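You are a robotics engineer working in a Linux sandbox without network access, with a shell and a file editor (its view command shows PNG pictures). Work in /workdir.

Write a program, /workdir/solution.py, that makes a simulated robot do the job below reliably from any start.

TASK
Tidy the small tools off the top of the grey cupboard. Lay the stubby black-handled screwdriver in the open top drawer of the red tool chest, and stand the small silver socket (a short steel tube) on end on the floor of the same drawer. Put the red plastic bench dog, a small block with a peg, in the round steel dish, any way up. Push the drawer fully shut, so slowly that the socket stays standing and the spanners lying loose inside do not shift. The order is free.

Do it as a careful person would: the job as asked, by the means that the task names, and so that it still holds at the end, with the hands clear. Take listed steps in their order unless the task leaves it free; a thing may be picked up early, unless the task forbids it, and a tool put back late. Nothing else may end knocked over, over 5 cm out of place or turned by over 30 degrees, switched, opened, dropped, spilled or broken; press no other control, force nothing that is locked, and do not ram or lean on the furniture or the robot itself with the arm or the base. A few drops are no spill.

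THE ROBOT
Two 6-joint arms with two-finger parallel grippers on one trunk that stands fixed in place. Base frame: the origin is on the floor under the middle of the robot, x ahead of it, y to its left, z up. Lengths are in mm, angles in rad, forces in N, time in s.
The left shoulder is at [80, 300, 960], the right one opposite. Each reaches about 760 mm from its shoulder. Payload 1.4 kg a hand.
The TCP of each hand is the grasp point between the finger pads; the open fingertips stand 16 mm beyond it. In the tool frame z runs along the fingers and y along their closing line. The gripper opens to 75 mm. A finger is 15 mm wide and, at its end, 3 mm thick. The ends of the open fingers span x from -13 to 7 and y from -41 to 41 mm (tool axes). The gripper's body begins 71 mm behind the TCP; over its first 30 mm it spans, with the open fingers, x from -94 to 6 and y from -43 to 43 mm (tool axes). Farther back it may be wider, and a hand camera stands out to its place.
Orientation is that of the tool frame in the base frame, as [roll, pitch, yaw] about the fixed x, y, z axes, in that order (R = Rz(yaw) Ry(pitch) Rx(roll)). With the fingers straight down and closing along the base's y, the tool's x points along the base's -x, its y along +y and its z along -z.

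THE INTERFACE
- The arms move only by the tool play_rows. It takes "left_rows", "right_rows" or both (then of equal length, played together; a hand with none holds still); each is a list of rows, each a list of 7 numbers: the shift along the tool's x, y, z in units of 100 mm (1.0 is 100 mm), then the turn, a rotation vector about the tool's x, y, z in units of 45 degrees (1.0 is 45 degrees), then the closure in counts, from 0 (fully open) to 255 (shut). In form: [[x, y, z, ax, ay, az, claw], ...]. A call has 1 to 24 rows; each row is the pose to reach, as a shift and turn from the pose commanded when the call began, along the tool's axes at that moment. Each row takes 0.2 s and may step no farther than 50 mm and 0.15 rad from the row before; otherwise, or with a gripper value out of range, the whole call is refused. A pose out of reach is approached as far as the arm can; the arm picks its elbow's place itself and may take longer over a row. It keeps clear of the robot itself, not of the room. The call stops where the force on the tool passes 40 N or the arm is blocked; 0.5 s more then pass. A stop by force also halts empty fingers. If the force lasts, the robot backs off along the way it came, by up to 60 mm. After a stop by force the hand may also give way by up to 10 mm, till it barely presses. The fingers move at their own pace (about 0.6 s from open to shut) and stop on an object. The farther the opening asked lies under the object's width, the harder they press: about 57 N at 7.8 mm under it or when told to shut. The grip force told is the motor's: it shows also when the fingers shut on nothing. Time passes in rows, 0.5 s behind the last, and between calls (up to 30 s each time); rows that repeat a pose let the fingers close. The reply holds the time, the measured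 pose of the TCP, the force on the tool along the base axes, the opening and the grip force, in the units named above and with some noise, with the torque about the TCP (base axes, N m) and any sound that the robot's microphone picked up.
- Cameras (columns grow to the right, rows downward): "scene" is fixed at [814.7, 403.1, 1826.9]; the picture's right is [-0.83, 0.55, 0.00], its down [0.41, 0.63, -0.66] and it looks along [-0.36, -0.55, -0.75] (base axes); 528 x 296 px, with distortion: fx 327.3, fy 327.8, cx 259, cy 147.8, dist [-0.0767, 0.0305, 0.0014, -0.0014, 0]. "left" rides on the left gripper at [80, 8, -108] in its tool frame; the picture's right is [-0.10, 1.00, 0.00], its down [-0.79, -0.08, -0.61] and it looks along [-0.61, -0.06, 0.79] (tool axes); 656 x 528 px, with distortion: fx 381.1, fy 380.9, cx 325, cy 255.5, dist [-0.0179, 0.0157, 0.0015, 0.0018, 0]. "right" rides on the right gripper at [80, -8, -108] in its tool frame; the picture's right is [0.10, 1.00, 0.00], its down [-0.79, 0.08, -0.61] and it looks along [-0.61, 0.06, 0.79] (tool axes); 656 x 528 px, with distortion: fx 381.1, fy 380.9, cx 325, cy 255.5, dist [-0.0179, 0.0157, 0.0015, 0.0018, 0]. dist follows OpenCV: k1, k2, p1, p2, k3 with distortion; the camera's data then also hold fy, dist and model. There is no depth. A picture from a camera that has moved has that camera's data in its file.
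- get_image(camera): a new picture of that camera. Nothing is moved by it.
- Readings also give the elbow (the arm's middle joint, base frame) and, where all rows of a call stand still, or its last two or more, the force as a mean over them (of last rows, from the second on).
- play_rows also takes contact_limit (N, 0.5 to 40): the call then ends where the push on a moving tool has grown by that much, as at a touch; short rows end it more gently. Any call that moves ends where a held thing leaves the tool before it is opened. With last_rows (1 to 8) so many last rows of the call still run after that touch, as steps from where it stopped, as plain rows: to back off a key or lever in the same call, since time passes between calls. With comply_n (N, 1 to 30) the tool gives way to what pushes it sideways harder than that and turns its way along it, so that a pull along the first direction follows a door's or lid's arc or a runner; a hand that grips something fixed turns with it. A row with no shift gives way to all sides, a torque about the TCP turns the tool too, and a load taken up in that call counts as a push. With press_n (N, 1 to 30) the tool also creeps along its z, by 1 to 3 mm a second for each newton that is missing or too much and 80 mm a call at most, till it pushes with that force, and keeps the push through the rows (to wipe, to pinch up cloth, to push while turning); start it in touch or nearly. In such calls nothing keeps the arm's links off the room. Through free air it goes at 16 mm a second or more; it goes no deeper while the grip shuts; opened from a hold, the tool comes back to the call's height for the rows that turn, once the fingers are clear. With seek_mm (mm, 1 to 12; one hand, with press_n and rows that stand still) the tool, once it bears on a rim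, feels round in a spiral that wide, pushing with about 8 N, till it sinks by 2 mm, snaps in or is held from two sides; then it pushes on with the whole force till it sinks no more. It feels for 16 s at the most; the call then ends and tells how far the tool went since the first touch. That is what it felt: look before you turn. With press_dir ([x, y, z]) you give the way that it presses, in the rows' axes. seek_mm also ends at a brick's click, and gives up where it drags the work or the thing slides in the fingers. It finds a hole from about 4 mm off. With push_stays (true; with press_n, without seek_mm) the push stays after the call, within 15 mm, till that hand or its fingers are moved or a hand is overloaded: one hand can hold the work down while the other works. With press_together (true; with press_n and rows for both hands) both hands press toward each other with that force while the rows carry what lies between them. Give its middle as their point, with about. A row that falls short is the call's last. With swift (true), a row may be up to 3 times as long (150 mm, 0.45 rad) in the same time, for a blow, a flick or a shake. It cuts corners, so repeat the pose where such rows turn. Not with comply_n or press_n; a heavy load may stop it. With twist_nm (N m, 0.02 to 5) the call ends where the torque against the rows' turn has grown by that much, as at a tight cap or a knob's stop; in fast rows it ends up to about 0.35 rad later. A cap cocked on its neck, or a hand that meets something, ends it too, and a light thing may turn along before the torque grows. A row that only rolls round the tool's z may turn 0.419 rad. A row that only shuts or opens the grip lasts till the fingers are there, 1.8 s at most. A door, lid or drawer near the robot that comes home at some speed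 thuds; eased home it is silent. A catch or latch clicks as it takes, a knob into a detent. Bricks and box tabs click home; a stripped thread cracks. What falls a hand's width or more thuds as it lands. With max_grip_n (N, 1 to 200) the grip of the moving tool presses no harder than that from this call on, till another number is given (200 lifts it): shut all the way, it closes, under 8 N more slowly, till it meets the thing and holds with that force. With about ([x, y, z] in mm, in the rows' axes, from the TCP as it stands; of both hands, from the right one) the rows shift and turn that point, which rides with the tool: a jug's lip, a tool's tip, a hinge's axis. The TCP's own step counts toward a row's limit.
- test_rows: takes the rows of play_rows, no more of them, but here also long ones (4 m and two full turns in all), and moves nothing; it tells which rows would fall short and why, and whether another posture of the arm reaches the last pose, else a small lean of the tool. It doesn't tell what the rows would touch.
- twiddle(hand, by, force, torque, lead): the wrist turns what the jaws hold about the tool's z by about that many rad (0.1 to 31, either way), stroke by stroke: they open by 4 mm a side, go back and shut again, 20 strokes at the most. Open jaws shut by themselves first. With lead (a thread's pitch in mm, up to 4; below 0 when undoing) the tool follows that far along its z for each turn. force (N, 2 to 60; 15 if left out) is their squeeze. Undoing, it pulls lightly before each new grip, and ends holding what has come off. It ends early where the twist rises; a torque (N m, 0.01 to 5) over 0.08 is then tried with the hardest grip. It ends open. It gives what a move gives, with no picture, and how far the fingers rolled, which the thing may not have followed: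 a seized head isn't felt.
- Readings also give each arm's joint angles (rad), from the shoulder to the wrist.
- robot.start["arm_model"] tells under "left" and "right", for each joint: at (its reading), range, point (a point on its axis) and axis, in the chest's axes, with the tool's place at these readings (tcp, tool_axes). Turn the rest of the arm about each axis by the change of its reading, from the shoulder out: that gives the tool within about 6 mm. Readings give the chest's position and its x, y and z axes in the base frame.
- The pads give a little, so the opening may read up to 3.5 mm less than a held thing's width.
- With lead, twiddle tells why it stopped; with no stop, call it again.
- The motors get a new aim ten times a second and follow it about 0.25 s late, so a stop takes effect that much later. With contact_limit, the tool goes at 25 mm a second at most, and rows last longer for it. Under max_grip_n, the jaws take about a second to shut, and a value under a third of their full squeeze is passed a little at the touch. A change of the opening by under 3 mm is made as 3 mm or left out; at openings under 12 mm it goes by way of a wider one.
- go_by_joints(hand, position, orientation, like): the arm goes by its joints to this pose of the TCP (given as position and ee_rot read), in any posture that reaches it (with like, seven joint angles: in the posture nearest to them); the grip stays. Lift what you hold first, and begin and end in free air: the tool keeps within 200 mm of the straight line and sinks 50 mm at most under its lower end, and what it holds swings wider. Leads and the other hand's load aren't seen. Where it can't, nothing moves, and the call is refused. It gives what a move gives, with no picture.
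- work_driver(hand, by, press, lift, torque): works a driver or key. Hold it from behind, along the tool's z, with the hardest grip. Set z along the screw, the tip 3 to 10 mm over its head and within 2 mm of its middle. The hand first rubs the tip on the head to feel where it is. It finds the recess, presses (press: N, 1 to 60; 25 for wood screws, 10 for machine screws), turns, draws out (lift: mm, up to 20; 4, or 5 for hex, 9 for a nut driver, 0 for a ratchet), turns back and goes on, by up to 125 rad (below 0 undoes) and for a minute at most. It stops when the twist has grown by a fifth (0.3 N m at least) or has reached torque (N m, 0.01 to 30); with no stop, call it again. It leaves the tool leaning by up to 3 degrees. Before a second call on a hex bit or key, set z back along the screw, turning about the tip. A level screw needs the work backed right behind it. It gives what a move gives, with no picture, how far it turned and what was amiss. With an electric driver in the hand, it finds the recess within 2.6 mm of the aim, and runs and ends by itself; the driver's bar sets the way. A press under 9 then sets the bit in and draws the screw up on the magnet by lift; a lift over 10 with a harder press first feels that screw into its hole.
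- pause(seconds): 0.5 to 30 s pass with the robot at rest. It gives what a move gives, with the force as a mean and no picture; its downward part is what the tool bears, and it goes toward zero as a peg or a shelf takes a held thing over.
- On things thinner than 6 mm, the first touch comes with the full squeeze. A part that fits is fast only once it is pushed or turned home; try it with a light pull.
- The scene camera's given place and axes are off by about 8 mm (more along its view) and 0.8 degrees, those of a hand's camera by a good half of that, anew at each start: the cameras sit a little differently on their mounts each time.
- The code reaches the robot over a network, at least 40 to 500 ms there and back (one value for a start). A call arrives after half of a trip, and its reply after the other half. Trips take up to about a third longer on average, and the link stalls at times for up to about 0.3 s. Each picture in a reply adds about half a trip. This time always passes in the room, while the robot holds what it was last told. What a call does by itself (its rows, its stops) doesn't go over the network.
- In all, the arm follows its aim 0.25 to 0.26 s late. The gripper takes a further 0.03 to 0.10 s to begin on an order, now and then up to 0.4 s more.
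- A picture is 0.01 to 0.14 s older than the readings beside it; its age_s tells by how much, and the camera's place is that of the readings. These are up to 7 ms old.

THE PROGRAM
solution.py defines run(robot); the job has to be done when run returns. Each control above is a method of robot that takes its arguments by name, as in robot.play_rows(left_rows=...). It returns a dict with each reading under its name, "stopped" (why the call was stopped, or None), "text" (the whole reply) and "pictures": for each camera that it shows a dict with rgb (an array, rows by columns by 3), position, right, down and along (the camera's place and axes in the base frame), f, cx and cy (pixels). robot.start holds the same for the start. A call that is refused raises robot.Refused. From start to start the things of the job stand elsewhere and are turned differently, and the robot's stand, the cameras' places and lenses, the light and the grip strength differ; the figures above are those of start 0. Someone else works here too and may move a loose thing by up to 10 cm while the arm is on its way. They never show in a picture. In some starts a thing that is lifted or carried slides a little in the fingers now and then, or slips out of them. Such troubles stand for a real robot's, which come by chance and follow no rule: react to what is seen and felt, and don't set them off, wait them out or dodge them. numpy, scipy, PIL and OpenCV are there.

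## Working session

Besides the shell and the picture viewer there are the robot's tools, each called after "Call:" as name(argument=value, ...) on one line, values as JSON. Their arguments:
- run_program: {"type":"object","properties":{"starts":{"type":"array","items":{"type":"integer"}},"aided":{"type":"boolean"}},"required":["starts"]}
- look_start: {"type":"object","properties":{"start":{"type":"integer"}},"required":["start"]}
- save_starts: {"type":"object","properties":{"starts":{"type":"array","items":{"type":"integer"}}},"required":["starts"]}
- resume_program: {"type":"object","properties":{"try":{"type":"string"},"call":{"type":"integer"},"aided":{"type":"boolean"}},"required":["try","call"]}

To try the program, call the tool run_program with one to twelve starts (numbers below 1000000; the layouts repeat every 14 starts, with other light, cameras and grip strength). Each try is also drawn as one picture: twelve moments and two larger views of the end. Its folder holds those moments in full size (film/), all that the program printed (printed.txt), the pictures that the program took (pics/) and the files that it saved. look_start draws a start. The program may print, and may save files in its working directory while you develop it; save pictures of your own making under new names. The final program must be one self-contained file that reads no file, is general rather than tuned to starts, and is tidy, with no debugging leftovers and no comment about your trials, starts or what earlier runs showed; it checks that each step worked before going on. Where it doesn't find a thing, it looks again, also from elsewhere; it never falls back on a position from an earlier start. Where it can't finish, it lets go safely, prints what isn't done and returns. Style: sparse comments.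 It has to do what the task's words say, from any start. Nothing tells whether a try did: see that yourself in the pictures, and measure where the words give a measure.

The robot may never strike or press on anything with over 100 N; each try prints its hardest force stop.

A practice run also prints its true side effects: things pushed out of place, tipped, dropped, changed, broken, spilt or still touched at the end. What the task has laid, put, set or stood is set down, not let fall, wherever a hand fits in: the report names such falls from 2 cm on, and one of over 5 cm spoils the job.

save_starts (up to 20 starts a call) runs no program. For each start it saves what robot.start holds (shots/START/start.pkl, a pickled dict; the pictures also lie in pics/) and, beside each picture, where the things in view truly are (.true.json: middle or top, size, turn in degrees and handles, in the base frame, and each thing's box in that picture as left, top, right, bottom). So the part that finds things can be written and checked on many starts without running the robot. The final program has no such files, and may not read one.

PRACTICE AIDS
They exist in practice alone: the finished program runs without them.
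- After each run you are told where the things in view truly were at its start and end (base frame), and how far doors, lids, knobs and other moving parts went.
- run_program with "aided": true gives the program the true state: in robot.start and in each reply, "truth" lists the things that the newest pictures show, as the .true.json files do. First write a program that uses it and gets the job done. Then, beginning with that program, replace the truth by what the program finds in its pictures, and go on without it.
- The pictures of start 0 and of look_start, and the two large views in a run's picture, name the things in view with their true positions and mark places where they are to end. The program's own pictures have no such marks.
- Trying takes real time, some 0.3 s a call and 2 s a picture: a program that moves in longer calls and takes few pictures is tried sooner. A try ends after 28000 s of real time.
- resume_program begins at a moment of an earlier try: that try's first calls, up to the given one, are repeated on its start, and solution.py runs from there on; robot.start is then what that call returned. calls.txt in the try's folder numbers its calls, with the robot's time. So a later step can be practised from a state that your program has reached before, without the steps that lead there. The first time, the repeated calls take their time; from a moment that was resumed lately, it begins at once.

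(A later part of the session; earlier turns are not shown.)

```bash
cd /workdir && ls && wc -l src/*.py solution.py && grep -n "tool_p\|tool_R\|matched" src/*.py dev/hook.py
```

```text
__pycache__
dev
pics
runs
shots
solution.py
src
start0
   352 src/a_model.py
   226 src/b_find.py
   200 src/c_arm.py
   554 src/d_task.py
  1312 solution.py
  2644 total
src/a_model.py:138:    def __init__(self, picture, q, opening, tool_p, tool_R):
src/a_model.py:143:        self.mount_R = Rotation.from_matrix(tool_R.T @ axes).as_matrix()
src/a_model.py:144:        self.mount_p = tool_R.T @ (picture['position'] - tool_p)
src/a_model.py:225:        view.tool_p, view.tool_R, tip = p, R, p + R @ TIP
src/a_model.py:289:        matched = best < tolerance
src/a_model.py:290:        weight = (matched * np.minimum(length, 120) / 40)[:, None] / (1 + (2 * error / tolerance) ** 2)
src/a_model.py:291:        view.matched = length[matched].sum()
src/a_model.py:293:        k = ~matched & (channels == 0) & (length > 25)
```

```bash
cd /workdir && cat src/a_model.py
```

```text
"""Tidies the screwdriver and the socket into the drawer and the bench dog into the dish.

All places are in the furniture's frame (mm, z up, x into the furniture). The robot's place in it
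and the arm's own errors are found by matching the furniture's edges in the hand camera's pictures.
"""
import contextlib
import itertools

import cv2
import numpy as np
from scipy.spatial import ConvexHull, cKDTree
from scipy.spatial.transform import Rotation

UP = np.array([0., 0., 1.])

# Furniture
TOP_Z, FLOOR_Z = 900., 852.
TOP_X, TOP_Y = (497., 968.), (-354., 390.)
CHEST_X, CHEST_Y, CHEST_Z, RIM_Z = 488., (-1092., -408.), 961., 972.
DRAWER_Y, NEAR_HALF, WALL_Z, FRONT_Z = (-1050., -450.), (-780., -450.), 909., 931.
HANDLE_X, HANDLE_Z, INSIDE_X = 456., 913., 508.  # of the shut drawer

# Edge: its axis, a point on it, its extent, channel (0 grey, 1 red), brighter side, on the drawer
EDGES = [
    (1, (497.7, 0, 899.2), (-354, 390), 0, None, 0),
    (1, (999.6, 0, 887.4), (-354, 390), 0, None, 0),
    (0, (0, -354.4, 899.8), (497, 970), 0, None, 0),
    (0, (0, -331.3, 900), (497, 970), 0, None, 0),
    (1, (497.2, 0, 873.9), (-330, 370), 0, None, 0),
    (2, (496.8, 19.2, 0), (100, 875), 0, None, 0),
    (2, (496.9, -327.6, 0), (100, 875), 0, None, 0),
    (1, (494.8, 0, 970.2), (-1085, -416), 0, (-1, 0, -1), 0),
    (1, (494.4, 0, 971), (-1085, -416), 1, (-1, 0, -1), 0),
    (1, (488.1, 0, 932.9), (-1060, -440), 0, (1, 0, 1), 0),
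    (1, (487.7, 0, 933.1), (-1060, -440), 1, (1, 0, 1), 0),
    (0, (0, -416.8, 970.3), (493, 950), 0, (0, 1, -.5), 0),
    (0, (0, -417.5, 969.8), (493, 950), 1, (0, 1, -.5), 0),
    (1, (488.1, 0, 968.6), (-1090, -410), 0, (1, 0, 1), 0),
    (0, (0, -409.1, 969.6), (487, 950), 0, (0, -1, .5), 0),
    (1, (488.1, 0, 954), (-1090, -410), 0, None, 0),
    (0, (0, -408.8, 955), (487, 950), 0, None, 0),
    (0, (0, -445.9, 908.4), (260, 480), 0, None, 0),
    (1, (489.9, 0, 930.1), (-1040, -460), 1, (1, 0, .5), 1),
    (1, (488.7, 0, 929), (-1040, -460), 0, (-1, 0, -.5), 1),
    (1, (504.1, 0, 930.3), (-1060, -440), 1, (-1, 0, -.5), 1),
]

# Hand, in tool axes; a finger's y counts outward from its pad
TIP, WRIST = np.array([0., 0., 16.]), np.array([-44., 0., -166.])
FINGER = np.array([(-94, 0, -49), (-75, 0, -45), (-45, 0, -24.2), (-18.6, 0, .4), (-4.4, 0, 16), (5.9, 0, 16),
                   (6.8, 2.2, 15.9), (6.9, 7, -11.2), (7.1, 18, -38), (7, 24, -58)])


def turn(vector):
    return Rotation.from_rotvec(vector).as_matrix()


def yaw_turn(degrees):
    return turn(np.multiply.outer(np.radians(degrees), UP))


def unit(v):
    return v / np.linalg.norm(v, axis=-1, keepdims=True)


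def tool_turn(azimuth, lean, roll=0.):
    """Fingers down, then leaned toward the azimuth and rolled about themselves (degrees)."""
    leaned = turn(np.multiply.outer(np.radians(lean), [0, -1, 0]))
    return yaw_turn(azimuth) @ leaned @ np.diag([-1., 1., -1.]) @ yaw_turn(roll)


def grid(*axes):
    return np.stack(np.meshgrid(*axes, indexing='ij'), -1).reshape(-1, len(axes)).astype(float)


def along(points, step):
    """Points at most a step apart on a polyline."""
    pieces = [np.linspace(a, b, int(np.linalg.norm(b - a) / step) + 1, endpoint=False)
              for a, b in zip(points, points[1:])]
    return np.concatenate(pieces + [points[-1:]])


def sample(image, uv):
    """Bilinear lookup, zero outside the picture."""
    flat = np.float32(np.nan_to_num(uv, nan=-9).clip(-9, 9999).reshape(-1, 2))
    padded = np.resize(flat, (-(-len(flat) // 512), 512, 2))
    values = cv2.remap(image, padded, None, cv2.INTER_LINEAR).reshape((-1,) + image.shape[2:])
    return values[:len(flat)].reshape(uv.shape[:-1] + image.shape[2:])


class Kinematics:
    JOINTS = [0, 1, 3, 4, 5, 6]

    def __init__(self, start, side):
        model, chest = start['arm_model'][side], np.array(start['chest position'])
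        self.at = np.array(model['at'])[self.JOINTS]
        self.low, self.high = np.array(model['range'])[self.JOINTS].T + [[.03], [-.03]]
        self.low[2] = .46  # the elbow is straight at .24
        self.points = np.array(model['point'])[self.JOINTS] + chest
        self.axes = unit(np.array(model['axis'])[self.JOINTS])
        self.tcp = np.array(model['tcp']) + chest
        self.tool = Rotation.from_matrix(np.array(model['tool_axes']).T).as_matrix()

    def forward(self, q):
        """TCP, tool axes, and the joints' points and axes; q may hold many postures."""
        R, t, points, axes = np.broadcast_to(np.eye(3), q.shape[:-1] + (3, 3)), 0., [], []
        for i in range(6):
            points.append(R @ self.points[i] + t)
            axes.append(R @ self.axes[i])
            R = R @ turn(np.multiply.outer(q[..., i] - self.at[i], self.axes[i]))
            t = points[-1] - R @ self.points[i]
        return R @ self.tcp + t, R @ self.tool, np.stack(points, -2), np.stack(axes, -2)

    def inverse(self, p, R, offsets, start=None, lever=200.):
        """Joint readings for one or many poses, and whether they reach them; a short lever lets the tool lean."""
        q = np.tile([0, .6, 1.4, .6, 1.57, 0] if start is None else start, p.shape[:-1] + (1,))
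        if start is None:
            wrist = p + R @ WRIST - self.points[0]
            q[..., 0] = np.arctan2(wrist[..., 1], wrist[..., 0]) * self.axes[0, 2]
        for _ in range(22):
            p1, R1, points, axes = self.forward(q + offsets)
            twist = Rotation.from_matrix(R @ np.swapaxes(R1, -1, -2)).as_rotvec()
            error = np.concatenate([p - p1, lever * twist], -1)[..., None]
            if np.abs(error).max() < .05:
                break
            J = np.concatenate([np.cross(axes, p1[..., None, :] - points), lever * axes], -1)
            pull = J @ error
            held = ((q <= self.low) & (pull[..., 0] < 0)) | ((q >= self.high) & (pull[..., 0] > 0))
            damping = np.where(held, 1e9, 20)[..., None] * np.eye(6)
            step = np.linalg.solve(J @ np.swapaxes(J, -1, -2) + damping, pull)[..., 0]
            q = np.clip(q + step / np.maximum(1, np.abs(step).max(-1, keepdims=True) / .5), self.low, self.high)
        return q, np.abs(error).max((-1, -2)) < .5


class View:
    """A hand camera's picture, freed of distortion; R and p, its pose, are set by the calibration."""

    def __init__(self, picture, q, opening, tool_p, tool_R):
        self.K = np.array([[picture['f'], 0, picture['cx']], [0, picture['fy'], picture['cy']], [0, 0, 1]])
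        self.rgb = cv2.undistort(picture['rgb'], self.K, np.array(picture['dist'], float)).astype('f4')
        self.grey = self.rgb.mean(2)
        axes = np.array([picture['right'], picture['down'], picture['along']]).T
        self.mount_R = Rotation.from_matrix(tool_R.T @ axes).as_matrix()
        self.mount_p = tool_R.T @ (picture['position'] - tool_p)
        self.q, self.opening, self.play = q, opening, np.zeros(6)
        self.R = self.p = self.clear = None
        self.cache = {}

    def pixels(self, local):
        depth = np.where(local[..., 2:] > 20, local[..., 2:], np.nan)
        return local[..., :2] / depth * np.diag(self.K)[:2] + self.K[:2, 2]

    def project(self, points):
        return self.pixels((points - self.p) @ self.R)

    def project_hand(self, points, shift):
        return self.pixels((points - self.mount_p - shift) @ self.mount_R)

    def finger(self, points, sign):
        return (points + [0, self.opening / 2, 0]) * [1, sign, 1]

    def mask_hand(self, shift):
        mask = np.ones(self.grey.shape, 'u1')
        parts = [self.finger(np.r_[part, [[7, 0, -58], [-55, 0, -58]]], sign)
                 for part in (FINGER[2:8], FINGER[7:]) for sign in (-1, 1)]
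        for part in parts + [grid([-94, 8], [-48, 48], [-58, -100])]:
            cv2.fillConvexPoly(mask, cv2.convexHull(np.int32(self.project_hand(part, shift))), 0)
        self.clear = np.float32(cv2.erode(mask, np.ones((11, 11)), borderValue=0))

    def segments(self):
        """Straight edges: the rays to their ends (camera axes), their lengths and channels."""
        if 'segments' not in self.cache:
            red = self.rgb[..., 0] - 1.15 * self.rgb[..., 1:].max(2)
            ends, channel = [np.zeros((0, 2, 2))], []
            for k, (image, blur, quantum) in enumerate([(self.grey, .6, 1.), (red.clip(0) + 9, .9, 2.)]):
                detector = cv2.createLineSegmentDetector(cv2.LSD_REFINE_STD, .8, blur, quantum)
                found = detector.detect(np.uint8(np.sqrt(255 * image.clip(0, 255))))[0]
                if found is not None:
                    ends.append(found.reshape(-1, 2, 2) + .125)
                    channel += [k] * len(found)
            ends = np.concatenate(ends)
            length = np.linalg.norm(ends[:, 0] - ends[:, 1], axis=1)
            keep = (length > 18) & (sample(self.clear, ends.mean(1)) > .5)
            rays = unit(np.dstack([ends, np.ones((len(ends), 2))]) @ np.linalg.inv(self.K).T)
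            self.cache['segments'] = rays[keep], length[keep], np.array(channel)[keep]
        return self.cache['segments']


class Calibration:
    """Joint offsets (6), camera turn (3) and base tilt (2) in degrees; base place (3), drawer travel (1)."""
    SPREAD = np.array([2, .6, .6, 2, 2, 2, .5, .5, .5, .4, .7, 100, 100, 5, 200])
    PLAY = np.array([.16, .12, .06, .2, .25, .15])

    def __init__(self, kinematics):
        self.kin = kinematics
        self.x, self.prior = np.zeros(15), np.zeros(15)
        self.information = np.diag(self.SPREAD ** -2.)
        self.shift = np.zeros(3)

    @property
    def base(self):
        return self.kin.points[0] + self.x[11:14]

    @property
    def travel(self):
        return self.x[14]

    def tilt(self):
        return turn(np.radians([self.x[9], self.x[10], 0]))

    def pose(self, q, play=0.):
        """The true pose of the tool at these joint readings, and the joints' points and axes."""
        p, R, points, axes = self.kin.forward(q + np.radians(self.x[:6] + play))
        tilt, root = self.tilt(), self.kin.points[0]
        return (p - root) @ tilt.T + self.base, tilt @ R, (points - root) @ tilt.T + self.base, axes @ tilt.T

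    def joints(self, p, R, **options):
        """The joint readings that truly give these poses, and whether they can be reached."""
        tilt, offsets = self.tilt(), np.radians(self.x[:6])
        return self.kin.inverse((p - self.base) @ tilt + self.kin.points[0], tilt.T @ R, offsets, **options)

    def place(self, view):
        """Sets the view's pose; returns its turn and shift per unit of x."""
        p, R, points, axes = self.pose(view.q, view.play)
        view.tool_p, view.tool_R, tip = p, R, p + R @ TIP
        mounted = R @ turn(np.radians(self.x[6:9]))
        view.R, view.p = mounted @ view.mount_R, tip + mounted @ (view.mount_p + self.shift - TIP)
        axes, points = np.r_[axes, R.T, np.eye(3)[:2]], np.r_[points, [tip] * 3, [self.base] * 2]
        J = np.zeros((7, 15))
        J[:6, :11] = np.radians(np.c_[axes, np.cross(axes, view.p - points)]).T
        J[3:, 11:] = np.eye(4)
        return J

    def find_fingers(self, views):
        """Finds how the camera sits on the hand from the outline of the open fingers."""
        edge = along(FINGER[2:9], 1.5)
        view = views[0]
        for step, blur in ((1.5, 2.5), (.5, 1.2), (.2, .8)):
            slope = 0
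            for v in views:
                smooth = cv2.GaussianBlur(np.log(v.grey + 12), (0, 0), blur)
                g = np.dstack(np.gradient(smooth)[::-1]) * blur
                slope = slope + g / (.1 + np.linalg.norm(g, axis=2, keepdims=True))
            shifts = self.shift + step * grid(*[np.arange(-7, 8)] * 3) @ (view.mount_R * [1, 1, 1.7]).T
            score = 0
            for sign in (-1, 1):
                uv = view.project_hand(view.finger(edge, sign), shifts[:, None])
                outward = unit(np.gradient(uv, axis=1))[..., ::-1] * [sign, -sign]
                score = score + (sample(slope, uv) * outward).sum(2).mean(1)
            self.shift = shifts[score.argmax()]
        return score.max() / 2 / len(views)

    def misfit(self, view, edge, shifts=np.zeros(3)):
        """The segments that run like an edge, how far (px) their ends lie off it, and whether within its extent."""
        axis, point, (low, high), channel, bright, moves = edge
        rays, length, channels = view.segments()
        rays = rays @ view.R.T
        planes = unit(np.cross(rays[:, 0], rays[:, 1]))
        like = (channels == channel) & (np.abs(planes[:, axis]) < .02 + 1 / length)
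        k = np.nonzero(like & (planes @ bright < 0) if bright else like)[0]
        rays, eye = rays[k], (view.p + shifts)[..., None, None, :]
        toward = (point - eye - [moves * self.travel, 0, 0]) * (np.arange(3) != axis)
        normal = np.cross(unit(toward), np.eye(3)[axis])
        nearness = np.maximum((rays * toward).sum(-1) / (toward * toward).sum(-1), 1e-9)
        at = eye[..., axis] + rays[..., axis] / nearness
        inside = (at.min(-1) > low - 10) & (at.max(-1) < high + 10)
        return k, (rays * normal).sum(-1) * view.K[0, 0], inside, normal[..., 0, 0, :], nearness

    def support(self, views, edges, shifts, tolerance):
        """How much of the pictures' edges the model explains, for each shift of the robot."""
        total = np.zeros(len(shifts))
        for view, edge in itertools.product(views, edges):
            k, off, inside, _, _ = self.misfit(view, edge, shifts)
            total += np.sqrt((inside * np.exp(-(off ** 2).mean(-1) / tolerance ** 2)) @ view.segments()[1][k])
        return total

    def equations(self, view, tolerance, edges):
        """Normal equations in the view's turn, its shift and the drawer's travel."""
        rays, length, channels = view.segments()
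        rays, f = rays @ view.R.T, view.K[0, 0]
        J, error, best = np.zeros((len(rays), 2, 7)), np.zeros((len(rays), 2)), np.full(len(rays), float(tolerance))
        for edge in edges:
            k, off, inside, normal, nearness = self.misfit(view, edge)
            better = inside & (np.abs(off).max(1) < best[k])
            k = k[better]
            best[k], error[k] = np.abs(off[better]).max(1), off[better]
            J[k, :, :3] = np.cross(rays[k], normal) * f
            J[k, :, 3:] = np.r_[normal, edge[5] * normal[0]] * nearness[better, :, None] * f
        matched = best < tolerance
        weight = (matched * np.minimum(length, 120) / 40)[:, None] / (1 + (2 * error / tolerance) ** 2)
        view.matched = length[matched].sum()
        # Other edges still tell the turn, since most run along an axis of the room.
        k = ~matched & (channels == 0) & (length > 25)
        planes = unit(np.cross(rays[k, 0], rays[k, 1]))
        axes = np.eye(3)[np.abs(planes).argmin(1)]
        variance = (2.4 / length[k] ** 1.5 + .002) ** 2 + (tolerance / 1000) ** 2
        J[k, 0, :3], error[k, 0] = np.cross(planes, axes), (planes * axes).sum(1)
        weight[k, 0] = np.minimum(length[k], 120) / 120 / variance / (1 + error[k, 0] ** 2 / variance / 2) ** 2
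        J, weight = J.reshape(-1, 7), weight.ravel()
        return J.T @ (J * weight[:, None]), J.T @ (weight * error.ravel())

    def adjust(self, views, tolerances, edges=EDGES, keep=False):
        """Fits x and each view's joint play; with keep, the result is the prior of later fits."""
        for tolerance in tolerances:
            H, g, plays = self.information.copy(), self.information @ (self.x - self.prior), []
            for view in views:
                J = self.place(view)
                h, b = self.equations(view, tolerance, edges)
                h, b = J.T @ h @ J, J.T @ b
                inverse = np.linalg.inv(h[:6, :6] + np.diag(self.PLAY ** -2))
                gain, rest = inverse @ h[:6], inverse @ (b[:6] + view.play / self.PLAY ** 2)
                H += h - h[:, :6] @ gain
                g += b - h[:, :6] @ rest
                plays.append((gain, rest))
            step = -np.linalg.solve(H, g)
            self.x = self.x + step
            for view, (gain, rest) in zip(views, plays):
                view.play = view.play - rest - gain @ step
                self.place(view)
        if keep:
            self.prior, self.information = self.x, H

    def locate(self, views):
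        """Finds the furniture in the first views; tells whether its edges were all there."""
        self.x = self.prior = np.zeros(15)
        self.information = np.diag(self.SPREAD ** -2.)
        fingers = self.find_fingers(views)
        for view in views:
            view.play = np.zeros(6)
            view.mask_hand(self.shift)
        self.adjust(views, (80, 60, 40, 30, 20, 12, 8, 5, 3, 2), edges=[])
        fixed, moving = ([e for e in EDGES if e[5] == k] for k in (0, 1))
        shifts = grid(*[np.arange(-150, 151, 6)] * 2, [0])
        best = shifts[self.support(views, fixed, shifts, 6).argmax()]
        shifts = best + grid(*[np.arange(-12, 13, 3)] * 3)
        self.x = self.x + np.r_[np.zeros(11), shifts[self.support(views, fixed, shifts, 3).argmax()], 0]
        self.adjust(views, (9, 7, 5, 4, 3), edges=fixed)
        travels = np.arange(0., 400, 2)
        support = self.support(views, moving, np.outer(travels, [1, 0, 0]), 8)
        self.x[14] = travels[support.argmax()]
        self.adjust(views, (10, 7, 5, 4, 3, 2.5, 2), keep=True)
        least = min(self.support(views, [e for e in fixed if e[0] == k], np.zeros((1, 3)), 2)[0] for k in (0, 1))
        note('located', fingers, support.max(), least, self.x)  #dev
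        return fingers > .2 and support.max() > 20 and least > 40

    def register(self, view, refit):
        """Gives a view its pose. After a refit, x also holds that view's play, for the short moves that follow."""
        view.mask_hand(self.shift)
        self.place(view)
        if refit:
            self.adjust([view], (9, 7, 5, 4, 3, 2.5, 2), keep=True)
            self.x = self.x + np.r_[view.play, np.zeros(9)]
```

```bash
cd /workdir && cat src/b_find.py src/c_arm.py
```

```text
def lathe(profile, count=24):
    """Points on rings about z; the profile lists (z, radius)."""
    angles = np.linspace(0, 2 * np.pi, count, endpoint=False)
    return np.array([(r * np.cos(a), r * np.sin(a), z) for z, r in profile for a in angles])


def skin(part):
    """Points about 5 mm apart on the edges of a convex part."""
    if np.ptp(part[:, 2]) == 0:
        return part
    faces = ConvexHull(part).simplices
    points = np.concatenate([along(part[[a, b, c, a]], 5) for a, b, c in faces])
    return points[np.unique(np.floor(points / 4), axis=0, return_index=True)[1]]


class Kind:
    """A thing's convex parts, the groups of them whose outlines show, and the ways it can rest."""

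    def __init__(self, name, parts, groups, rests, enough, tint=None):
        self.name, self.parts, self.groups, self.enough, self.tint = name, parts, groups, enough, tint
        self.points = np.concatenate([skin(part) for part in parts])
        self.rests = [(turn(np.radians(tilt)), symmetry) for tilt, symmetry in rests]


# A rest is a tilt from the thing's own axes and the yaw after which it looks the same again.
SOCKET = Kind('socket', [lathe([(-14, 9), (14, 9)]), lathe([(14, 8.6)]), lathe([(14, 7.2)])],
              [[0], [1], [2]], [((0, 0, 0), 0), ((0, 90, 0), 180), ((180, 0, 0), 0)], .35)
HEXAGON, SQUARE = (Kind('end', [lathe([(14, radius)], sides), lathe([(14, 8.7)])], [[0], [1]], [((0, 0, 0), 0)], 0)
                   for sides, radius in ((6, 7.6), (4, 6.5)))
SCREWDRIVER = Kind('screwdriver',
                   [lathe([(-20, 6), (-18, 11.6), (-15, 17), (-8, 17.4), (8, 16.4), (16, 13.9), (21, 11.7)]),
                    lathe([(21, 11.7), (25.5, 13.6), (27.5, 12.9), (29.5, 8.7)]),
                    lathe([(29, 2.8), (69, 2.8), (73, 1)])],
                   [[0, 1, 2], [0, 1]], [((0, 95.5, 0), 360)], .3, 'dark')
DOG = Kind('bench dog', [grid([-21.5, 21.5], [-12.6, 12.6], [-8.7, 9.5]), lathe([(-31.5, 9.3), (-8.7, 9.3)])],
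           [[0, 1]], [((0, 0, 0), 180), ((0, 62, 0), 360), ((90, 0, 0), 360), ((0, 90, 0), 360), ((180, 0, 0), 180)],
           .33, 'orange')
DISH = Kind('dish', [lathe([(-8.5, 63), (20, 72.5)], 48), lathe([(20, 73)], 48), lathe([(-7, 61)], 48),
                     lathe([(-21, 40)])], [[0], [1], [2]], [((0, 0, 0), 0)], .24)
DISH.points = lathe(np.linspace((-7, 61.5), (20, 73), 7), 90)  # only its wall is in the way
DISH_FLOOR = 15.


class Thing:
    def __init__(self, kind, p, yaw=0., rest=0, ground=TOP_Z, score=0.):
        self.kind, self.p, self.yaw, self.rest, self.ground, self.score = kind, p, yaw, rest, ground, score
        self.R = yaw_turn(yaw) @ kind.rests[rest][0]
        self.height = -(np.concatenate(kind.parts) @ self.R[2]).min()

    def moved(self, shift, yaw, score=0.):
        return Thing(self.kind, self.p + shift, self.yaw + yaw, self.rest, self.ground, score)

    def points(self):
        return self.kind.points @ self.R.T + self.p


def resting(kind, spot, yaw, rest):
    thing = Thing(kind, spot, yaw, rest, spot[2])
    thing.p = spot + thing.height * UP
    return thing


def tint_image(view, tint):
    if tint not in view.cache:
        if tint == 'orange':
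            smooth = cv2.GaussianBlur(view.rgb, (0, 0), .6)
            level = (smooth[..., 0] - smooth[..., 1:].max(2)) / (smooth[..., 0] + 10)
            view.cache[tint] = (level / .25 - .4).clip(0, 1)
        else:
            smooth = cv2.GaussianBlur(view.grey, (0, 0), 2) + 1
            view.cache[tint] = (3.5 - 5 * smooth / cv2.dilate(smooth, np.ones((121, 121)))).clip(0, 1)
    return view.cache[tint]


def edge_image(view, blur):
    """The edges' direction as a doubled angle, scaled toward one where they stand out of the grain."""
    if blur not in view.cache:
        gy, gx = np.gradient(cv2.GaussianBlur(np.sqrt(view.rgb + 4), (0, 0), blur), axis=(0, 1))
        xx, yy, xy = (gx * gx).sum(2), (gy * gy).sum(2), (gx * gy).sum(2)
        strength = xx + yy + 1e-9
        level = np.sqrt(strength / (6 * np.median(strength) + .01 / blur ** 2))
        scale = level ** 2 / (1 + level) ** 2 / strength * view.clear
        view.cache[blur] = np.float32(np.dstack([(xx - yy) * scale, 2 * xy * scale, view.clear]))
    return view.cache[blur]


def outline(view, thing):
    """Points on the thing's outline, and the doubled angle of its normal there."""
    other_end = thing.kind is SOCKET and (view.p - thing.p) @ thing.R[:, 2] < 0
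    R = -thing.R if other_end else thing.R
    parts = [view.project(part @ R.T + thing.p) for part in thing.kind.parts]
    every = np.concatenate(parts)
    low, size = every.min(0), np.ptp(every, axis=0).max()
    if not size < 900 or (low > view.grey.shape[::-1]).any() or (low + size < 0).any():
        return None
    scale, points, tangents = 236 / size, [], []
    for group in thing.kind.groups:
        mask = np.zeros((240, 240), 'u1')
        for i in group:
            cv2.fillConvexPoly(mask, cv2.convexHull(np.int32(((parts[i] - low) * scale + 2) * 16)), 1, shift=4)
        ring = max(cv2.findContours(mask, cv2.RETR_EXTERNAL, cv2.CHAIN_APPROX_NONE)[0], key=len)[:, 0]
        points.append(ring[::8])
        tangents.append((np.roll(ring, -5, 0) - np.roll(ring, 5, 0))[::8])
    angle = 2 * np.arctan2(*np.concatenate(tangents).T[::-1])
    points = (np.concatenate(points) - 2) / scale + low
    depth = (thing.p - view.p) @ view.R[:, 2]
    local = np.c_[(points - view.K[:2, 2]) / np.diag(view.K)[:2], np.ones(len(points))] * depth
    return local, -np.c_[np.cos(angle), np.sin(angle)]


def match(views, thing, shifts, blur):
    """How well the pictures' edges follow the thing's outline, for each shift of it."""
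    total, seen = np.zeros(len(shifts)), np.zeros(len(shifts))
    for view in views:
        shape = outline(view, thing)
        if shape:
            found = sample(edge_image(view, blur), view.pixels(shape[0] + (shifts @ view.R)[:, None]))
            total += (found[..., :2] * shape[1]).sum(2).mean(1)
            seen += found[..., 2].mean(1)
    return total / np.maximum(seen + .2, .8)


def tinted(views, tint, places):
    total, seen = 0, 1e-3
    for view in views:
        uv = view.project(places)
        clear = sample(view.clear, uv)
        total, seen = total + clear * (sample(tint_image(view, tint), uv) if tint else 1), seen + clear
    return total / seen


def refine(views, thing):
    for step, swing, blur in ((2, 7, 2), (1.5, 5, 1.2), (1, 3, 1.2), (.6, 2, .8), (.4, 1, .8)):
        shifts = step * grid(range(-2, 3), range(-2, 3), [-.7, 0, .7])
        lifted = (thing.p[2] + shifts[:, 2] - thing.ground - thing.height) ** 2 / 900
        trials = []
        for yaw in (0, -swing, swing) if thing.kind.rests[thing.rest][1] else (0,):
            score = match(views, thing.moved(0, yaw), shifts, blur) - lifted
            trials.append(thing.moved(shifts[score.argmax()], yaw, score.max()))
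        thing = max(trials, key=lambda t: t.score)
    return thing.moved(0, 0, max(thing.score, match(views, thing, np.zeros((1, 3)), 1.2)[0] - lifted.mean()))


def track(view, thing):
    """The thing as a close picture shows it. Only its size tells its distance, so that counts half."""
    ray = unit(thing.p - view.p)
    across = unit(np.cross(ray, view.R[:, 0]))
    axes, now = np.array([np.cross(across, ray), across, ray]), thing
    for count, step, depth, blur in ((10, 1.4, 5, 2), (3, .6, 2, 1.2), (2, .3, .8, 1.2)):
        shifts = grid(*[np.arange(-count, count + 1) * step] * 2, np.arange(-2, 3) * depth) @ axes
        score = match([view], now, shifts, blur) - ((now.p + shifts - thing.p) @ ray / 45) ** 2
        now = now.moved(shifts[score.argmax()], 0, score.max())
    return now.moved((thing.p - now.p) @ ray / 2 * ray, 0, now.score)


def right_way_round(view, socket):
    """The socket with its own z toward its hexagon, told from the hole in the end that shows."""
    sign, centre = np.sign((view.p - socket.p) @ socket.R[:, 2]), track(view, socket).p
    shifts, best = grid(*[np.arange(-4, 4.1, .4)] * 2, [0]) @ view.R.T, {}
    for kind, spin in itertools.product((HEXAGON, SQUARE), np.arange(0, 90, 7.5)):
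        end = Thing(kind, centre)
        end.R = sign * socket.R @ yaw_turn(spin)
        best[kind] = max(best.get(kind, 0), match([view], end, shifts, .8).max())
    note('ends', round(best[HEXAGON], 2), round(best[SQUARE], 2), sign, round(np.linalg.norm(view.p - socket.p)), unit(view.p - socket.p) @ socket.R[:, 2])  #dev
    if (best[HEXAGON] > best[SQUARE] - .04) == (sign > 0):
        return socket
    return Thing(SOCKET, socket.p, socket.yaw + 180, 2 - socket.rest, socket.ground, socket.score)


def search(views, kind, cells, rests):
    """The best fit of a thing that rests within 15 mm of one of the cells (points on the ground)."""
    shifts = grid(*[np.arange(-15, 16, 2.5)] * 2, [0])
    fits = []
    for rest, (_, symmetry) in enumerate(kind.rests[:rests]):
        trials = []
        for cell in cells:
            thing = resting(kind, cell, 0, rest)
            on_dark = kind.tint == 'dark' and not TOP_Z <= cell[2] < FRONT_Z
            near = shifts[tinted(views, None if on_dark else kind.tint, thing.p + shifts) > .5]
            for yaw in np.arange(0, symmetry or 1, 15.) if len(near) else []:
                score = match(views, thing.moved(0, yaw), near, 2)
                trials.append(thing.moved(near[score.argmax()], yaw, score.max()))
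        fits += [refine(views, t) for t in sorted(trials, key=lambda t: -t.score)[:6]]
    return max(fits, key=lambda t: t.score, default=None)


def cells_in(x, y, z):
    return grid(*[np.linspace(low + 15, high - 15, int((high - low) / 30) + 1) for low, high in (x, y)], [z])


class Floor:
    """A plan of the open drawer's floor, with the distance from each place to whatever lies there."""
    STEP = 1.5

    def __init__(self, views, travel):
        self.corner = np.array([INSIDE_X - travel, NEAR_HALF[0] - 50])
        xs, ys = np.arange(self.corner[0], CHEST_X + 12, self.STEP), np.arange(self.corner[1], DRAWER_Y[1], self.STEP)
        places = grid(xs, ys, [FLOOR_Z + 4]).reshape(len(xs), len(ys), 3)
        seen, busy = np.zeros((2,) + places.shape[:2], bool)
        disc = cv2.getStructuringElement(cv2.MORPH_ELLIPSE, (21, 21))
        for view in views:
            uv, toward = view.project(places), view.p - places
            at_front, at_wall = (places + toward * (z + 2 - FLOOR_Z) / toward[..., 2:] for z in (FRONT_Z, WALL_Z))
            visible = (sample(view.clear, uv) > .9) & (at_wall[..., 1] < DRAWER_Y[1] - 2)
            visible &= (at_front[..., 0] > self.corner[0]) & (at_front[..., 0] < CHEST_X - 4)
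            plan = sample(cv2.GaussianBlur(np.log(view.rgb.max(2) + 20), (0, 0), .8), uv)
            for level in (plan, -plan):
                lowest = cv2.erode(np.where(visible, level, np.float32(9)), disc)
                contrast = (level - cv2.dilate(np.where(visible, lowest, np.float32(-9)), disc)) * visible
                busy |= cv2.morphologyEx(contrast, cv2.MORPH_OPEN, np.ones((2, 2))) > .27
            seen |= visible
        free = np.pad(np.uint8(seen & ~busy), 1)
        self.room = cv2.distanceTransform(free, cv2.DIST_L2, 5)[1:-1, 1:-1] * self.STEP
        self.points = places[::2, ::2][busy[::2, ::2]]

    def hide(self, view):
        """Masks what lay in the drawer at first, whose edges could be taken for a thing's."""
        local = (self.points - view.p) @ view.R
        for uv, depth in zip(view.pixels(local), local[:, 2]):
            if np.abs(uv).max() < 999:
                cv2.circle(view.clear, np.int32(uv), int(2 + 5 * view.K[0, 0] / depth), 0, -1)

    def room_at(self, points):
        return sample(self.room, ((points[..., :2] - self.corner) / self.STEP)[..., ::-1])


class Failed(Exception):
    pass


def hand_points(opening):
    """Points on the right hand in tool axes, each with the margin that it should keep."""
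    far, near = along(FINGER[:6], 6), along(FINGER[5:], 6)
    plate = np.concatenate([along(np.array([p, [6, 0, p[2]]]), 14) for p in far[::2]] + [far])
    back = plate + np.outer(np.interp(-plate[:, 2], -FINGER[6:, 2], FINGER[6:, 1]), [0, 1, 0])
    finger = np.r_[plate, back, near * [1, 0, 1], near] + [0, opening / 2, 0]
    body = np.r_[grid(np.linspace(-94, 8, 6), np.linspace(-48, 48, 7), [-58, -100]),
                 lathe([(z, 45) for z in range(-130, -280, -30)], 10) + [-44, 0, 0]]
    profile = [(30, -112), (52, -112), (74, -104), (88, -104), (100, -121), (84, -136), (100, -136), (100, -151)]
    camera = np.array([(x, y, z) for x, z in profile for y in (-28, -15, -1, 12)])
    points = np.r_[finger, finger * [1, -1, 1], body, camera]
    return np.c_[points, np.interp(-points[:, 2], [-16, 60], [1, 6])]


def placed(points, p, R):
    return points[..., :3] @ np.swapaxes(R, -1, -2) + p[..., None, :]


class Room:
    """What the hand has to keep clear of."""

    def __init__(self, calibration, loose, left):
        back, (x, y) = calibration.travel, calibration.x[11:13]
        self.boxes = np.array([
            [(TOP_X[0], TOP_Y[0], 0), (1000, TOP_Y[1], TOP_Z)],
            [(CHEST_X, CHEST_Y[0], 0), (1000, CHEST_Y[1], CHEST_Z)],
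            [(x - 200, y - 400, 0), (x + 140, y + 400, 890)],  # the robot's trunk and shoulder
            [(*calibration.base[:2] - 70, 0), (*calibration.base[:2] + 70, 1010)],
            [(CHEST_X, CHEST_Y[0], 0), (CHEST_X + 12, CHEST_Y[1], RIM_Z)],
            [(CHEST_X, CHEST_Y[1] - 12, 0), (1000, CHEST_Y[1], RIM_Z)],
            [(HANDLE_X - back, DRAWER_Y[0], 0), (CHEST_X, DRAWER_Y[1] + 16, FLOOR_Z)],  # the drawer
            [(INSIDE_X - back, DRAWER_Y[1], 0), (CHEST_X, DRAWER_Y[1] + 16, WALL_Z)],
            [(HANDLE_X - back, DRAWER_Y[0], 0), (INSIDE_X - back, DRAWER_Y[1] + 18, FRONT_Z)],
            [(545, left, 0), (1000, 400, 1050)],  # tall things beside and behind the dish
            [(765, -40, 0), (1000, 400, 1125)]], float)
        self.loose = [(cKDTree(points), berth) for points, berth in loose if len(points)]

    def clearance(self, points, p, R):
        """By how much the hand's points keep more than their margins, in each pose."""
        world = placed(points, p, R)
        least = np.full(world.shape[:-1], 40.)
        for low, high in self.boxes:
            out = np.maximum(low - world, world - high)
            least = np.minimum(least, np.linalg.norm(out.clip(0), axis=-1) + out.max(-1).clip(None, 0))
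        for tree, berth in self.loose:
            near = ((world > tree.mins - 25 - berth) & (world < tree.maxes + 25 + berth)).all(-1)
            least[near] = np.minimum(least[near], tree.query(world[near], distance_upper_bound=35 + berth)[0] - berth)
        return (least - points[:, 3]).min(-1)


class Arm:
    STIFFNESS = 1000 * np.array([80, 80, 80, 10, 10, 10])  # N mm / rad

    def __init__(self, robot, side):
        self.robot, self.side, self.reply = robot, side, robot.start
        self.kin = Kinematics(robot.start, side)
        self.cal = Calibration(self.kin)
        self.aim, self.claw, self.aim_known = self.q, 0, False

    def read(self, name):
        return np.array(self.reply[f'{self.side}_{name}'])

    @property
    def q(self):
        return self.read('joint angles')[Kinematics.JOINTS]

    @property
    def opening(self):
        return float(self.read('opening'))

    def pose(self):
        return self.cal.pose(self.q)[:2]

    def picture(self):
        picture = self.robot.get_image(camera=self.side)['pictures'][self.side]
        tool = Rotation.from_euler('xyz', self.read('ee_rot')).as_matrix()
        return View(picture, self.q, self.opening, self.read('position'), tool)

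    def play(self, postures):
        """One call; tells whether it ran to its end."""
        (p0, R0), (p, R) = self.kin.forward(self.aim)[:2], self.kin.forward(postures)[:2]
        turns = Rotation.from_matrix(R0.T @ R).as_rotvec() / (np.pi / 4)
        rows = np.c_[(p - p0) @ R0 / 100, turns, np.full(len(p), self.claw)]
        self.reply = self.robot.play_rows(**{self.side + '_rows': rows.tolist()})
        ended = not self.reply['stopped'] and 'out of reach' not in self.reply['text']
        if not ended: note('STOP', self.reply['stopped'], [l[:250] for l in self.reply['text'].split('\n') if not l.startswith(('left', 'right_', 'right j', 'chest', 'time'))])  #dev
        self.aim, self.aim_known = (postures[-1], self.aim_known) if ended else (self.q, False)
        return ended

    def follow(self, postures, speed=160.):
        """Moves along a path in joint space, easing in and out, at this peak speed (mm/s)."""
        low, high = self.kin.low - [.02, .02, .08, .02, .02, .02], self.kin.high + .02
        path = along(np.vstack([self.aim, postures]).clip(low, high), .005)
        path[0] = self.aim
        p, R = self.kin.forward(path)[:2]
        turns = Rotation.from_matrix(np.swapaxes(R[:-1], 1, 2) @ R[1:]).magnitude()
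        rows = np.maximum(np.linalg.norm(np.diff(p, axis=0), axis=1) / (.2 * speed), turns / .12)
        rows = np.r_[0, np.cumsum(np.maximum(rows, np.abs(np.diff(path, axis=0)).max(1) / .12) + 1e-9)]
        calls = int(rows[-1] / 14) + 1
        count = int(rows[-1] / calls * np.pi / 2) + 1
        eased = np.r_[.5 - .5 * np.cos(np.linspace(0, np.pi, count + 1)[1:]), 1]
        for call in range(calls):
            at = (call + eased) / calls * rows[-1]
            if not self.play(np.stack([np.interp(at, rows, joint) for joint in path.T], 1)):
                return False
        return True

    def reset_aim(self):
        """After a stop the commanded pose is not known; in free air this sets it anew."""
        if not self.aim_known:
            p, R = self.kin.forward(self.aim)[:2]
            angles = Rotation.from_matrix(R).as_euler('xyz')
            with contextlib.suppress(self.robot.Refused):
                self.reply = self.robot.go_by_joints(hand=self.side, position=p.tolist(), orientation=angles.tolist(),
                                                     like=self.read('joint angles').tolist())
                self.aim_known = not self.reply['stopped']

    def grip(self, opening):
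        self.claw = round(255 * (1 - np.clip(opening / 75, 0, 1)))
        self.play(np.tile(self.aim, (4, 1)))

    def shift_to(self, p, R, speed=60., lever=200.):
        """A straight move by as much as the measured pose lacks, which takes out the joints' lag."""
        p0, R0 = self.pose()
        part = np.linspace(0, 1, int(np.linalg.norm(p - p0) / 15) + 2)[1:, None]
        turns = R0 @ turn(part * Rotation.from_matrix(R0.T @ R).as_rotvec())
        q = self.cal.joints(p0 + part * (p - p0), turns, start=self.q, lever=lever)[0]
        return self.follow(q + (self.aim - self.q).clip(-.06, .06), speed)

    def settle(self, p, R, tolerance=1.2, tries=3):
        for _ in range(tries):
            now, turned = self.pose()
            if np.linalg.norm(p - now) < tolerance and Rotation.from_matrix(turned.T @ R).magnitude() < .02:
                break
            if not self.shift_to(p, R, 40):
                return False
        return True

    def give(self, q, direction):
        """How far the joints (rad) and the fingertips (mm) yield for each newton that they push with."""
        p, R, points, axes = self.cal.pose(q)
        levers = np.cross(axes, (p + R @ TIP)[..., None, :] - points) @ direction
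        return levers / self.STIFFNESS, (levers ** 2 / self.STIFFNESS).sum(-1)

    def rise(self, q, height):
        """Postures from q straight up to this height; the tool leans where the wrist needs it."""
        path, (p, R) = [q], self.cal.pose(q)[:2]
        for z in np.arange(height, p[2] + 5, -30)[::-1]:
            path.append(self.cal.joints(np.r_[p[:2], z], R, start=path[-1], lever=40.)[0])
        return path

    def travel(self, goal, points, room, lowest=0):
        """Goes to a posture by the lowest path that keeps clear."""
        if not self.aim_known:
            self.follow(self.rise(self.aim, 1010), 80)
            self.reset_aim()
        best = -np.inf, None
        for height in sorted({max(z, lowest) for z in (0, 950, 975, 1000, 1025, 1050, 1080)}):
            path = np.array(self.rise(self.aim, height) + self.rise(goal, height)[::-1])
            p, R = self.cal.pose(along(path, .02))[:2]
            clearance = room.clearance(points, p, R)
            way = np.r_[0, np.cumsum(np.linalg.norm(np.diff(p, axis=0), axis=1))]
            wanted = np.minimum(clearance[0] + (way - 60).clip(0) / 5, clearance[-1] + (way[-1] - way - 60).clip(0) / 5)
            spare = (clearance - np.minimum(wanted - 1, 18)).min()
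            best = max(best, (spare, path), key=lambda pair: pair[0])
            if spare >= 0:
                break
        note('travel', height, round(best[0], 1))  #dev
        return self.follow(best[1])

    def choose(self, p, R, cost, points, room, backs=(0,), count=1):
        """The cheapest poses that are in reach and clear, also when drawn back along the tool by these amounts."""
        span = np.linalg.norm(p + R @ WRIST - self.cal.base - 45 * UP, axis=1)
        order = [i for i in np.argsort(cost) if np.isfinite(cost[i]) and 200 < span[i] < 640]
        found = []
        for first in range(0, len(order), 600):
            k = np.array(order[first:first + 600])
            if len(found) >= count and cost[k[0]] > found[count - 1][0]:
                break
            extra = np.zeros(len(k))
            for back in backs[::-1]:
                at = p[k] - back * R[k, :, 2]
                q, good = self.cal.joints(at, R[k])
                k, q, at, extra = k[good], q[good], at[good], extra[good]
                clearance = room.clearance(points, at, R[k])
                limit = np.minimum(q - self.kin.low, self.kin.high - q).min(1)
                strain = 8 * (.12 - limit).clip(0) + 3 * (.8 - q[:, 2]).clip(0)
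                extra = np.maximum(extra, (5 - clearance).clip(0) ** 2 / 16 + strain)
                k, q, extra = k[clearance > -3], q[clearance > -3], extra[clearance > -3]
                if not len(k):
                    break
            found += [(cost[i] + e + abs(posture[4] - np.pi / 2), i, posture) for i, e, posture in zip(k, extra, q)]
            found.sort(key=lambda item: item[0])
        return found[:count]
```

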